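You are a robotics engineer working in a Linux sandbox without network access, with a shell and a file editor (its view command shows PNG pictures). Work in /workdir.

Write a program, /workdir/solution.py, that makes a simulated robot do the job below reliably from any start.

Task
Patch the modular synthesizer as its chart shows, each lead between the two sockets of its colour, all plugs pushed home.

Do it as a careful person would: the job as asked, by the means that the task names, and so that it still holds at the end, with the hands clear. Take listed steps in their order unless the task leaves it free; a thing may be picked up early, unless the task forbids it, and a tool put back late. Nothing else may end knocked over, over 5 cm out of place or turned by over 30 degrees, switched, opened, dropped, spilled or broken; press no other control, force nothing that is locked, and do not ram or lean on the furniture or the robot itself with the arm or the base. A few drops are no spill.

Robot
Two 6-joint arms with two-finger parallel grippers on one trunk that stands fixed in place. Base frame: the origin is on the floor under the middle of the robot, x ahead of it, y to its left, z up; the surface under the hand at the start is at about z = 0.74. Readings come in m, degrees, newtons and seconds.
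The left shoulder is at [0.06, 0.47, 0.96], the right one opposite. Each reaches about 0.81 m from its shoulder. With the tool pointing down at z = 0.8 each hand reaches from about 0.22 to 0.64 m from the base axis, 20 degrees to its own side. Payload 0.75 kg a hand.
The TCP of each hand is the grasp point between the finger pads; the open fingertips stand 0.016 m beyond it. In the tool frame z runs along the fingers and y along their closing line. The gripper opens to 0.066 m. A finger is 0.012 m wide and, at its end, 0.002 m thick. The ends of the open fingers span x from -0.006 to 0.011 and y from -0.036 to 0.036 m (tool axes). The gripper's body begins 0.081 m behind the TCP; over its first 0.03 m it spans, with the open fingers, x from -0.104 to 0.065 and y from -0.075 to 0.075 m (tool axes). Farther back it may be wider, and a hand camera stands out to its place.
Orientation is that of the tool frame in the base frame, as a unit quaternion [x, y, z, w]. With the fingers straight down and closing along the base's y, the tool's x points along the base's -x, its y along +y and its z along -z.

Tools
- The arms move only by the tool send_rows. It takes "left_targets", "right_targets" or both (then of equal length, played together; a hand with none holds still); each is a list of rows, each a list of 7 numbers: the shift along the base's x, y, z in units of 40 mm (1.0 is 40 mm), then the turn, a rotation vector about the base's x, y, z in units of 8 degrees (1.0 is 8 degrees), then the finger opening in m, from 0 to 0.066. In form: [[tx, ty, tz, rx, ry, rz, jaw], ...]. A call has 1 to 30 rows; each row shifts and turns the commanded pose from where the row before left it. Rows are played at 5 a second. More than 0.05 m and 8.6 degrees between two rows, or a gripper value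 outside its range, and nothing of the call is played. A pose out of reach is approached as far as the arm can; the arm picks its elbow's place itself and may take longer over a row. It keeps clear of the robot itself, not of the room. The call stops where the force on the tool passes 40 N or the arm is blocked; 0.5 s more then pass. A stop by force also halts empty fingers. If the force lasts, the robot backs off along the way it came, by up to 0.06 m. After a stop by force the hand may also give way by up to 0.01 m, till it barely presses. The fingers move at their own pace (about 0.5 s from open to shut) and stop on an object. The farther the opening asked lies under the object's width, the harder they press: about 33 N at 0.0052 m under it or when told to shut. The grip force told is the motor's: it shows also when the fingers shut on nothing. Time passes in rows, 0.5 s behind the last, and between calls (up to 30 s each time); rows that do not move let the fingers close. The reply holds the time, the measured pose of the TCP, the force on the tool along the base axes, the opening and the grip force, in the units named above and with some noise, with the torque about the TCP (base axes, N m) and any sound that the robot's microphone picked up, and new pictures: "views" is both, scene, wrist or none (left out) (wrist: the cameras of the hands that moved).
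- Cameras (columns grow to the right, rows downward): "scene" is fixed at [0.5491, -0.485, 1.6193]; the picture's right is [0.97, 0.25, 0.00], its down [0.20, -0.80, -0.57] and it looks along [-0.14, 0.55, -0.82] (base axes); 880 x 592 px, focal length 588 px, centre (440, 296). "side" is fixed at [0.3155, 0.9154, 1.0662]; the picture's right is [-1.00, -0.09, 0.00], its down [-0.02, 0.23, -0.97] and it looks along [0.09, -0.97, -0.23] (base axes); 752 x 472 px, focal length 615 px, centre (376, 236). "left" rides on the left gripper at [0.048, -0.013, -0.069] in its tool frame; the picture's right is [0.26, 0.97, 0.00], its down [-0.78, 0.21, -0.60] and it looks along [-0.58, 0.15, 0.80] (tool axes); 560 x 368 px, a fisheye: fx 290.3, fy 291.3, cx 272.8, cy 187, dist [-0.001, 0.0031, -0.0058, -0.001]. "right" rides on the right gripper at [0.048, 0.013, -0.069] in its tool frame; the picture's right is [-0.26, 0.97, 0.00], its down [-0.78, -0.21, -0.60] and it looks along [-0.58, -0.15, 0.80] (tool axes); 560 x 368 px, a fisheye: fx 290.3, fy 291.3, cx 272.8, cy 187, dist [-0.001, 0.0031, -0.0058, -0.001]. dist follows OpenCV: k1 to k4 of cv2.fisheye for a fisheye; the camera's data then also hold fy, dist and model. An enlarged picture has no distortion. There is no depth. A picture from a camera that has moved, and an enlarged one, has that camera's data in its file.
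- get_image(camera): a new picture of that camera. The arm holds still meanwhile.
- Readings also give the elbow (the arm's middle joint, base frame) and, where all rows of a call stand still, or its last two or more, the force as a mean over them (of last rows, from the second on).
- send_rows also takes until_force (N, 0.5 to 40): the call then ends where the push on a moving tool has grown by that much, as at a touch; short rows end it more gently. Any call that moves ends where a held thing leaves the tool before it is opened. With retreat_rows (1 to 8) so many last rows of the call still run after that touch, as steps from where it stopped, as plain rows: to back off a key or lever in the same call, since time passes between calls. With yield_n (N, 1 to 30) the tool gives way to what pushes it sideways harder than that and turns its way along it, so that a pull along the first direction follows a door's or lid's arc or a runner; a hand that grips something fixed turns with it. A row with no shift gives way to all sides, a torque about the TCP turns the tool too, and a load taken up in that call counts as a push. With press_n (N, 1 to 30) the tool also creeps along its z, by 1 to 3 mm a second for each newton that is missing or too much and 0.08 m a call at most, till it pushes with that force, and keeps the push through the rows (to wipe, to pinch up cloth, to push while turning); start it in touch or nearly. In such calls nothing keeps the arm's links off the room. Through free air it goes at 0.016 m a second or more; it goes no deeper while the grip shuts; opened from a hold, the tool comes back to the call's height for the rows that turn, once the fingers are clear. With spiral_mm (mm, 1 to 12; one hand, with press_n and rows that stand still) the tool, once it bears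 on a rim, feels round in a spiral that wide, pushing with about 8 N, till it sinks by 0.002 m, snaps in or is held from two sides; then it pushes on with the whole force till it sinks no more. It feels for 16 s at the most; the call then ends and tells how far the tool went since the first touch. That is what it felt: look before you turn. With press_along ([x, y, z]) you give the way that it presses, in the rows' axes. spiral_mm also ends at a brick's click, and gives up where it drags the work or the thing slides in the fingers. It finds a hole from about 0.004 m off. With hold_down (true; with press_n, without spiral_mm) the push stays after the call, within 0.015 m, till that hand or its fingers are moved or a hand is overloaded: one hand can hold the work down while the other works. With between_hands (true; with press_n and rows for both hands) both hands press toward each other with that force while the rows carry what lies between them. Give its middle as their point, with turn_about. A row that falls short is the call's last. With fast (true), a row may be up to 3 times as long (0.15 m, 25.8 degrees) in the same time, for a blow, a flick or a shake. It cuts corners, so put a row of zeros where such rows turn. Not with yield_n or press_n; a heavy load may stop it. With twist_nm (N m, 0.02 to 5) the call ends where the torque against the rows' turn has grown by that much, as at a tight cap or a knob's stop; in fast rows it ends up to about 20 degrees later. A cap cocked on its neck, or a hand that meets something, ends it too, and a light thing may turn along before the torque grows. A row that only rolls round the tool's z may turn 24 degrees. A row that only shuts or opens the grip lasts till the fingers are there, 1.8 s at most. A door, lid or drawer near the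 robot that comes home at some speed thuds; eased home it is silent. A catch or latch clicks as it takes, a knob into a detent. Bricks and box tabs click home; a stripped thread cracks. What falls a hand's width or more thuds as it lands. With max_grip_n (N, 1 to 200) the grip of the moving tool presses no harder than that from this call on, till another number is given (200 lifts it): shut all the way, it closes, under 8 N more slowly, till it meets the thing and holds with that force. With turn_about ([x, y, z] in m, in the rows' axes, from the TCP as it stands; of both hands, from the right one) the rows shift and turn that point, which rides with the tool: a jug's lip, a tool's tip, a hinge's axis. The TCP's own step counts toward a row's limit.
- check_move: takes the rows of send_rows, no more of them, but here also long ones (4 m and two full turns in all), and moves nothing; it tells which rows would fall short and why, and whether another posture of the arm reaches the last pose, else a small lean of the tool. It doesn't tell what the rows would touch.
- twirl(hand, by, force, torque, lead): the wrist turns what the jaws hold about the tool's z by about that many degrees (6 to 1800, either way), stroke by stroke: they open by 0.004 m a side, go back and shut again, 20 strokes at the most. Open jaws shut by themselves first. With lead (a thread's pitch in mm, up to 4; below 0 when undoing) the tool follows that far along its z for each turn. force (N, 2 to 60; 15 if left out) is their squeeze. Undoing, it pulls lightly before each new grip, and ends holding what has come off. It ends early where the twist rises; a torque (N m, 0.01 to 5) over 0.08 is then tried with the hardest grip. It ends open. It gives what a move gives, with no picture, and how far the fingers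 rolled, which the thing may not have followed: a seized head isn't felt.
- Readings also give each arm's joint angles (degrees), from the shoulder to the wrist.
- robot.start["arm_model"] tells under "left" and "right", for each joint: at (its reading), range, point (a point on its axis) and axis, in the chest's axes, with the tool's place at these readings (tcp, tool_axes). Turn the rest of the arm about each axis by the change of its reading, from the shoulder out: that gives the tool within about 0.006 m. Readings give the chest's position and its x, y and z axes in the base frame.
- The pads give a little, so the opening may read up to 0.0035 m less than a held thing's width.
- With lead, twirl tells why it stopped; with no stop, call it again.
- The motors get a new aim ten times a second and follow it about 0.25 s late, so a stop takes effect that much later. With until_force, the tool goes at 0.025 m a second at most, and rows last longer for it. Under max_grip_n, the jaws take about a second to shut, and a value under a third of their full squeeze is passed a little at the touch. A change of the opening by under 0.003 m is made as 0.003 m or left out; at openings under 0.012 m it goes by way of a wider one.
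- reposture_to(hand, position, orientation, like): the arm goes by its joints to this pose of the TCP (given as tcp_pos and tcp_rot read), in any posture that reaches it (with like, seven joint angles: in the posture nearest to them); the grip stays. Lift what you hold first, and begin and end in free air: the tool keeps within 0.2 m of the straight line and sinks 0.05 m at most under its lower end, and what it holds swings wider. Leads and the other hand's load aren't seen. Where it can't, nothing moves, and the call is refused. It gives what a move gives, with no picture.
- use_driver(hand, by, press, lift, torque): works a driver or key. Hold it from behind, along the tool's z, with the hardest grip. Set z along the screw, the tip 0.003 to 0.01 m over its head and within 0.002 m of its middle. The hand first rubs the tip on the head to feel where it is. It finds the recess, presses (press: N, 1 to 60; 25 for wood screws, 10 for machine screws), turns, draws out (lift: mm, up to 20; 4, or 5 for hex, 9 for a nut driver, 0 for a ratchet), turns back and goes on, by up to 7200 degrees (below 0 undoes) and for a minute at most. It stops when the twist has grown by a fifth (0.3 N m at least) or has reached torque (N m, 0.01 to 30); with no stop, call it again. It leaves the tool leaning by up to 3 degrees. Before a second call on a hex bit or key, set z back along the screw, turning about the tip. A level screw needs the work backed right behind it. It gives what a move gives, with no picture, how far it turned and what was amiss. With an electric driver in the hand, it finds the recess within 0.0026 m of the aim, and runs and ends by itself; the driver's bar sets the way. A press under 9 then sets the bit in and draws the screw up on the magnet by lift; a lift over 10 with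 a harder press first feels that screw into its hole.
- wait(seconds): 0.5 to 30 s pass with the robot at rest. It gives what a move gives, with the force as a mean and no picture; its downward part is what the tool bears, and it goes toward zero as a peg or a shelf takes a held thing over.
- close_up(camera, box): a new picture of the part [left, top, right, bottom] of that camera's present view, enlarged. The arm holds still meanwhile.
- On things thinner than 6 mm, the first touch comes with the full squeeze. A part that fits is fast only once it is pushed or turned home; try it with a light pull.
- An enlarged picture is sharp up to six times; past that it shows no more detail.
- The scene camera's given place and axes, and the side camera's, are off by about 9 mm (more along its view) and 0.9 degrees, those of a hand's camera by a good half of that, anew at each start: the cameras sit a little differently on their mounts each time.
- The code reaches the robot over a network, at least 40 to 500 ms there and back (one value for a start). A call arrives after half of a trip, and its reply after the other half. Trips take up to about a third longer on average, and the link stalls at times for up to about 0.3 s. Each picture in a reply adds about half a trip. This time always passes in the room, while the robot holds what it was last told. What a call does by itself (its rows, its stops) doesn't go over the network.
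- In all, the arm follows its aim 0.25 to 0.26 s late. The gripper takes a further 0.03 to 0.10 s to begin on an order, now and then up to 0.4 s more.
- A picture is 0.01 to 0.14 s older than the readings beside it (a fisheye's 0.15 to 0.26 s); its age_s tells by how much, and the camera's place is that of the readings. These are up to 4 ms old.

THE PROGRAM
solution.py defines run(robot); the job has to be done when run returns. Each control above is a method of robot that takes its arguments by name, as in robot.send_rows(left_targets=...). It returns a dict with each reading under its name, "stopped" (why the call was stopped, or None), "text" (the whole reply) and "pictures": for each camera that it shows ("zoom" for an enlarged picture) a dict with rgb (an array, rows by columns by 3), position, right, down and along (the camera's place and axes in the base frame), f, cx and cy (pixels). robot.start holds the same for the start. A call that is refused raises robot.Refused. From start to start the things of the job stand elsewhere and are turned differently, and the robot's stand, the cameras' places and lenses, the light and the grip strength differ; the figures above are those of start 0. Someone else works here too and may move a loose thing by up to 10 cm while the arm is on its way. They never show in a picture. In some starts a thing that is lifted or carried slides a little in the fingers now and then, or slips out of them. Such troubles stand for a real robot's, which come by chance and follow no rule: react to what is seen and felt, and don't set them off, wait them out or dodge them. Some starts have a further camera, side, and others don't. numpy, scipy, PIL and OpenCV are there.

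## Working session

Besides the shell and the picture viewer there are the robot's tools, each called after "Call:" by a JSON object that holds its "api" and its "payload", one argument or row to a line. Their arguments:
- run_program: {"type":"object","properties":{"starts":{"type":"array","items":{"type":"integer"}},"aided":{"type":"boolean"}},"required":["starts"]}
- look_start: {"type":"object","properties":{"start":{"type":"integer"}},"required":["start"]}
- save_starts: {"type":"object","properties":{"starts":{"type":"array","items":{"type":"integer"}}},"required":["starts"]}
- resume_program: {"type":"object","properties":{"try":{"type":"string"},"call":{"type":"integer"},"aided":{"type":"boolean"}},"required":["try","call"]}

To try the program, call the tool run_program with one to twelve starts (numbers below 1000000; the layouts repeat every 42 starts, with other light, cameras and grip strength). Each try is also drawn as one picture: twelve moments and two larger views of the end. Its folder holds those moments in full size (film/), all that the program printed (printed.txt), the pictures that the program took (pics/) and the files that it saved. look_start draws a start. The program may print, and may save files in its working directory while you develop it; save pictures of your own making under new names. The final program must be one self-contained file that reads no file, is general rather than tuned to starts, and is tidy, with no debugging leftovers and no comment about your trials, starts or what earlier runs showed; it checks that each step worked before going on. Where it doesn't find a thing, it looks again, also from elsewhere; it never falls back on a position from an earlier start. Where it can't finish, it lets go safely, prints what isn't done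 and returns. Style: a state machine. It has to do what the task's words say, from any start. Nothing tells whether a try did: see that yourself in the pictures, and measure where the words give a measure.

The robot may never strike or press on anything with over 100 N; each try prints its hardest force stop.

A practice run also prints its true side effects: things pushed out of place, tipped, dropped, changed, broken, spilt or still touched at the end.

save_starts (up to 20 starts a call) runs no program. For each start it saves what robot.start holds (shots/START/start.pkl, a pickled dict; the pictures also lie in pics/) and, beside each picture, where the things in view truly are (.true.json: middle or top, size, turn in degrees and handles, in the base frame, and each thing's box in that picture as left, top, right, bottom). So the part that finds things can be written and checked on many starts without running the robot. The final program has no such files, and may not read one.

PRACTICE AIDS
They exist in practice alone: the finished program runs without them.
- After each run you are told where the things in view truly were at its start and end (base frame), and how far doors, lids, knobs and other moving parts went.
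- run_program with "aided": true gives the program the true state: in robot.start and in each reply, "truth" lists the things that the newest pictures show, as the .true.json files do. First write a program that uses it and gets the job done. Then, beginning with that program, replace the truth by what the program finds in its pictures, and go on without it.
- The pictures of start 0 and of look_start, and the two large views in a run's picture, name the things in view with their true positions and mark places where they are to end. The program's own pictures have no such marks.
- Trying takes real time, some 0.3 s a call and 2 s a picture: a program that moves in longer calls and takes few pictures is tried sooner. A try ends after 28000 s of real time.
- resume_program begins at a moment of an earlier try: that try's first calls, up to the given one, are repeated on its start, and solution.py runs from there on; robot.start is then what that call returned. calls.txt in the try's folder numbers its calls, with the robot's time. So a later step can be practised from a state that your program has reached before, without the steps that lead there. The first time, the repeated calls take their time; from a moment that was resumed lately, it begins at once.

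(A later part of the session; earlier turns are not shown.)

View /workdir/v/m.png

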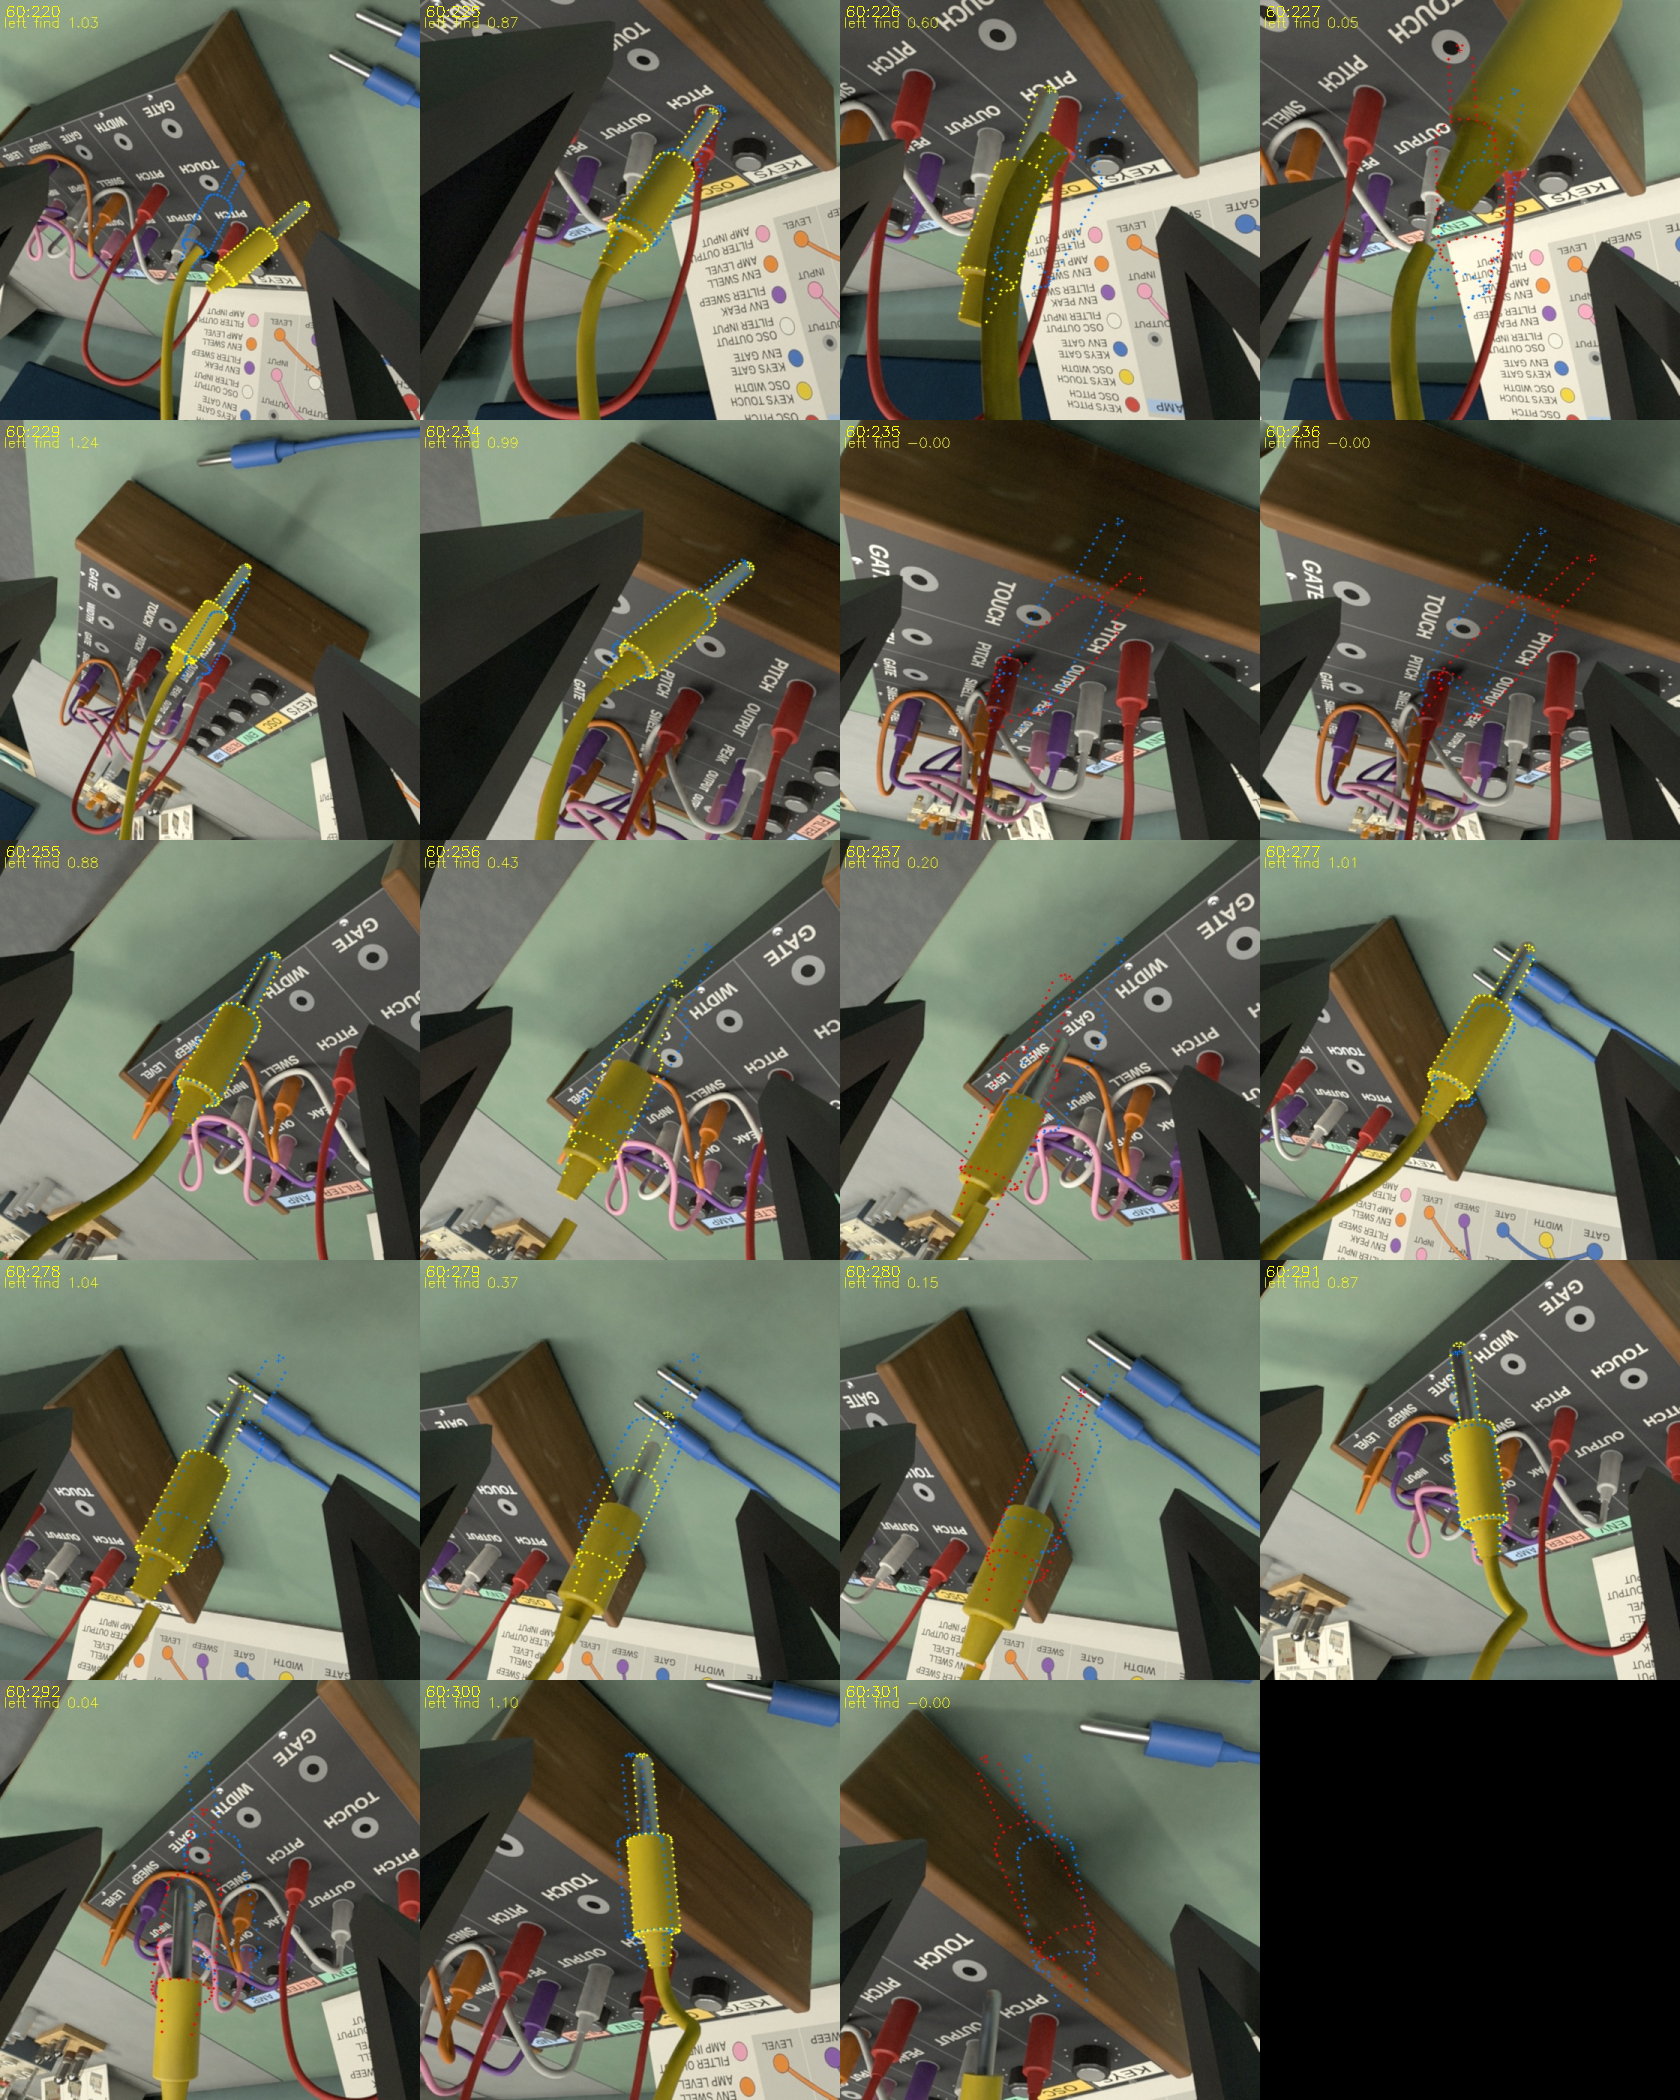

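```bash
cd /workdir && python3 pics.py 3 600 039_60:pk:214,228,237 039_60:ov:207,213,215; cat t62.py; cat src/h_room.py
```

```text
9
import pickle,sys
from devlog import *
class Refused(Exception): pass
run,n=sys.argv[1],int(sys.argv[2]); cpn=int(sys.argv[3])
j=pickle.load(open(f'runs/{run}/cp/{cpn}.pkl','rb'))[0]
log=pickle.load(open(f'runs/{run}/log.pkl','rb'))
e=[x for x in log if x[0]==n][0]
rows={h:np.array(e[2][h.name+'_targets']) for h in j.hands}
poses={h:h.pose for h in j.hands}
for k in range(len(rows[j.hands[0]])):
    for h in j.hands:
        r=rows[h][k]; poses[h]=Pose(poses[h].p+0.04*r[:3],turn(np.radians(8*r[3:6]))@poses[h].R)
    q={h:h.arm.posture(poses[h]) for h in j.hands}
    holder=[h for h in j.hands if h.hold][0]; o=j.other(holder)
    plug=poses[holder]@holder.held
    sp=body(o,q[o],rows[o][k][6]); 
    shape=beads(plug.ahead(PIN_LENGTH).p,plug.ahead(-PLUG_BACK).p,5,0.007)
    cord=beads(cord_end(plug),hanging_spot(plug)-PIN_LENGTH*UP,10,0.003)
    print(k+1,fmt(plug.p*1e3),fmt(plug.z),fmt(poses[o].p*1e3),fmt(poses[o].z),'plug gap %.0f cord gap %.0f bodies %.0f own cord %.0f'%(1e3*gap_between(shape,sp),1e3*gap_between(cord,sp),1e3*gap_between(body(holder,q[holder]),sp),1e3*gap_between(cord,body(holder,q[holder]))))
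CORD_LENGTH, CORD_BEND = 0.25, 0.027
ARCH_HALF, ARCH_HEIGHT = 0.02, 0.135
FINGER_SPHERES, CAMERA_SPHERE = 12, 22


def hand_spheres(name, opening):
    """The gripper as spheres (x, y, z, radius) in the tool frame, the fingers first."""
    spheres = []
    for back, side in itertools.product((0.004, 0.012, 0.022, 0.036, 0.054, 0.075), (1, -1)):
        radius = 0.0045 + 0.22 * back
        spheres.append((FINGER_X, side * (opening / 2 + 0.2 * back), FINGER_TIP - back, radius))
    spheres += [(0, y, -0.1, 0.026) for y in np.linspace(-0.054, 0.054, 5)]
    spheres += [(0, 0, z, 0.038) for z in (-0.135, -0.17, -0.2)]
    spheres += [(-0.087, 0, -0.117, 0.03), (-0.05, 0, -0.125, 0.022), (0.05, -0.013 * SIDE[name], -0.074, 0.019)]
    return np.array(spheres)


def body(hand, q, opening=None):
    """Gripper, forearm and held plug at these joint angles, as sphere centres in the base frame and radii."""
    elbow, wrist, pose = hand.arm.links(q)
    spheres = hand_spheres(hand.name, opening or max(hand.width, hand.jaw))
    centres = spheres[:, :3] @ np.swapaxes(pose.R, -1, -2) + pose.p[..., None, :]
    forearm = elbow[..., None, :] + np.linspace(0, 0.8, 5)[:, None] * (wrist - elbow)[..., None, :]
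    return np.concatenate([centres, forearm], -2), np.r_[spheres[:, 3], np.full(5, 0.042)]


def without_fingers(spheres):
    return spheres[0][..., FINGER_SPHERES:, :], spheres[1][FINGER_SPHERES:]


def beads(start, end, count, radius):
    """A row of spheres between two points."""
    return start[..., None, :] + np.linspace(0, 1, count)[:, None] * (end - start)[..., None, :], np.full(count, radius)


def hanging_spot(plug):
    """About where the front of the other plug's barrel hangs when only this one is held."""
    half_bend = np.arccos(np.clip(plug.z[..., 2:], -1, 1)) / 2
    drop = CORD_LENGTH + 0.012 + PLUG_BACK - 2 * CORD_BEND * (1 - np.cos(half_bend))
    return plug.ahead(-PLUG_BACK).p - 2 * CORD_BEND * np.sin(half_bend) * unit(plug.z * (1, 1, 0)) - drop * UP


def cord_end(plug):
    """The point behind a plug from which its cord can go any way."""
    return plug.ahead(-PLUG_BACK - CORD_BEND).p


def cord_slack(one, another):
    return CORD_LENGTH - 2 * CORD_BEND - length(cord_end(one) - cord_end(another))


def wrapping(plug, far_end):
    """Millimetres by which the cord's far end lies where the cord would double back round a plug held by its barrel."""
    x, y, z = np.moveaxis(((far_end - plug.p)[..., None, :] @ plug.R)[..., 0, :], -1, 0)
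    return 1000 * over(np.minimum(z + 0.04, x + 0.04 - 0.6 * np.abs(y)))


def drooping(plug):
    """Faults of a plug from which its lead hangs: if it points down, the cord falls past it and may wind round it."""
    return 30 * over(-0.2 - plug.z[..., 2])


def gap_between(a, b):
    """The least distance between two sets of spheres."""
    squares = (a[0] ** 2).sum(-1)[..., :, None] + (b[0] ** 2).sum(-1)[..., None, :] - 2 * a[0] @ np.swapaxes(b[0], -1, -2)
    return (np.sqrt(over(squares)) - a[1][:, None] - b[1]).min((-1, -2))


def lack(gap, wanted):
    """Millimetres by which a gap falls short."""
    return 1000 * over(wanted - gap)


def fence_gaps(panel, spheres, pairs, half_width, height):
    """Each sphere's distance to the nearest of upright walls that stand on the panel between pairs of sockets."""
    points = panel.local(spheres[0])
    starts, ends = (np.array([SOCKETS[pair[k]][:2] for pair in pairs]) for k in (0, 1))
    flat, chords = points[..., :2], ends - starts
    ahead, spans = flat @ chords.T - (starts * chords).sum(1), (chords ** 2).sum(1) + 1e-12
    along = np.clip(ahead / spans, 0, 1)
    squares = ((starts ** 2).sum(1) - 2 * flat @ starts.T + along * (along * spans - 2 * ahead)).min(-1) + (flat ** 2).sum(-1)
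    return box_gaps(np.stack([np.sqrt(over(squares)) - half_width, points[..., 2] - height], -1)) - spheres[1]


def box_gaps(beyond):
    """Signed distance to a box from how far a point lies beyond its faces along each axis."""
    return length(over(beyond)) - over(-beyond.max(-1))


class Room:
    """What the hands keep clear of: the furniture, the synthesizer, its chart, and the leads that are patched."""

    def __init__(self):
        self.panel = None
        self.chart = None
        self.seated = {}

    def blocks(self):
        """Boxes as (frame, low corner, high corner)."""
        base = Pose(np.zeros(3), np.eye(3))
        blocks = [(base, (-1, -2, 0), (2, 2, TABLE_Z)), (base, (-1, -2, 0), (0.18, 2, 0.835)),
                  (base, (-1, -0.15, 0), (0.09, 0.15, 2))]
        blocks += [(base, (-0.1, y - 0.06, 0), (0.13, y + 0.06, 1.0)) for y in (0.47, -0.47)]
        if self.panel:
            blocks += [(self.panel, (-0.085, -0.152, -0.1), (0.147, 0.152, 0.003)),
                       (self.panel, (0.08, -0.13, 0), (0.112, 0.13, 0.03))]
        return blocks + ([(self.chart, *CHART_BOX)] if self.chart else [])

    def arches(self):
        """The pairs of sockets over which a cord stands."""
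        return [(a, b) for a, b in itertools.combinations(sorted(self.seated), 2) if self.seated[a] == self.seated[b]]

    def gap(self, spheres):
        """The least distance from a set of spheres to the hard things in the room."""
        gaps = []
        for frame, low, high in self.blocks():
            inside = frame.local(spheres[0])
            gaps.append(box_gaps(np.maximum(low - inside, inside - high)) - spheres[1])
        if self.seated:
            gaps.append(fence_gaps(self.panel, spheres, list(zip(self.seated, self.seated)), BARREL_RADIUS, PLUG_BACK))
        return np.min(gaps, axis=(0, -1))

    def hides(self, point, eye):
        """Whether a hard thing lies between the eye and a point."""
        return self.gap(beads(eye, point + 0.01 * unit(eye - point), 60, 0.0)) < -0.004

    def arch_gap(self, spheres):
        """The least distance from a set of spheres to where the patched cords stand."""
        arches = self.arches()
        return fence_gaps(self.panel, spheres, arches, ARCH_HALF, ARCH_HEIGHT).min(-1) if arches else 1.0

    def faults(self, spheres, margin):
        """Millimetres of missing clearance. Cords give way, so those to cords count less; but they may lean far out."""
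        to_cords = self.arch_gap(spheres)
        return lack(self.gap(spheres), margin) + 0.2 * lack(to_cords, margin) + 0.1 * lack(to_cords, 2.5 * margin)


def minimise(cost, low, high, count=600, rounds=6, start=None):
    """Search a box of parameters; cost(rows) gives each row's faults and its dislike. Returns the best row and its faults."""
    low, high = np.array(low, float), np.array(high, float)
    rows = CHANCE.uniform(low, high, (2 * count, len(low)))
    if start is not None:
        rows[0] = start
    for step in range(rounds + 1):
        faults, dislike = cost(rows)
        order = np.argsort(faults + dislike)[:count // 20]
        if step == rounds:
            return rows[order[0]], float(faults[order[0]]), float(dislike[order[0]])
        parents = np.repeat(rows[order], 19, axis=0)
        rows = np.vstack([rows[order], parents + CHANCE.normal(size=parents.shape) * (high - low) * 0.1 * 0.6 ** step])
        rows = np.clip(rows, low, high)


class Planner:
    """Finds routes that keep the arms off the room and each other, and the lead slack and free."""

    def __init__(self, hands, room):
        self.hands, self.room = hands, room
        self.anchor = None

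    def faults(self, postures, moving, margin=0.025, plugs_clear=None):
        """Millimetres of missing clearance for arrays of postures of both hands."""
        bodies = {hand: body(hand, q) for hand, q in postures.items()}
        faults = 2 * lack(gap_between(*bodies.values()), margin + 0.005)
        for hand in moving:
            faults = faults + self.room.faults(bodies[hand], margin)
        plugs = {hand: hand.arm.forward(q) @ hand.held for hand, q in postures.items() if hand.hold}
        for hand, plug in plugs.items():
            shape = beads(plug.ahead(PIN_LENGTH).p, plug.ahead(-PLUG_BACK).p, 3, 0.007)
            other = next(bodies[other] for other in bodies if other is not hand)
            faults = faults + lack(gap_between(shape, other), margin)
            if hand in (plugs_clear or moving):
                faults = faults + self.room.faults(shape, 0.012)
        ends = list(plugs.values()) + ([self.anchor] if self.anchor else [])
        if len(ends) == 2:
            slack = cord_slack(*ends)
            faults = faults + lack(slack, 0.012) + (0.2 * lack(-slack, -0.06) if len(plugs) == 2 else 0)
            faults = faults + sum(0.3 * wrapping(plug, cord_end(end)) for (hand, plug), end in zip(plugs.items(), ends[::-1])
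                                  if hand.hold == "barrel")
            cord = beads(*np.broadcast_arrays(*map(cord_end, ends)), 8, 0.002)
        elif plugs:
            cord = beads(cord_end(ends[0]), hanging_spot(ends[0]) - PIN_LENGTH * UP, 10, 0.01)
            faults = faults + 0.5 * self.room.faults(cord, 0.01) + drooping(ends[0])
        else:
            return faults
        for hand, spheres in bodies.items():
            faults = faults + 0.5 * lack(gap_between(cord, without_fingers(spheres) if hand.hold else spheres), 0 if hand.hold else 0.02)
        return faults

    def routes(self, goals):
        """Joint routes for the hands that have goals: curves bent away from whatever is in the way."""
        t = np.linspace(0, 1, 21)[:, None]
        bends = np.c_[t * (1 - t) ** 2, t ** 2 * (1 - t)] * 6.75

        def curves(rows):
            pulls = rows.reshape(len(rows), len(goals), 2, 6)
            return {hand: hand.q + t * (goal - hand.q) + bends @ pulls[:, k] for k, (hand, goal) in enumerate(goals.items())}

        def cost(rows):
            moving = curves(rows)
            faults = self.faults({hand: moving.get(hand, hand.q) for hand in self.hands}, goals)
            faults = faults + sum(hand.arm.strain(q, margin=8) for hand, q in moving.items())
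            excused = np.maximum(faults[:, :1] * (1 - t.T) ** 3, faults[:, -1:] * t.T ** 3)
            return over(faults - excused).max(1) + over(faults - excused).mean(1), 4 * length(rows)

        best = np.zeros(12 * len(goals))
        faults = cost(best[None])[0][0]
        for span, count, enough in ((0.25, 120, 3), (0.5, 120, 4), (0.8, 240, 12)):
            if faults > enough:
                limit = np.tile(vec(1, 1, 1, 1.5, 1.5, 1.5) * span, 2 * len(goals))
                best, faults, _ = minimise(cost, -limit, limit, count=count, rounds=7, start=best)
        return {hand: curve[0] for hand, curve in curves(best[None]).items()}, faults
```

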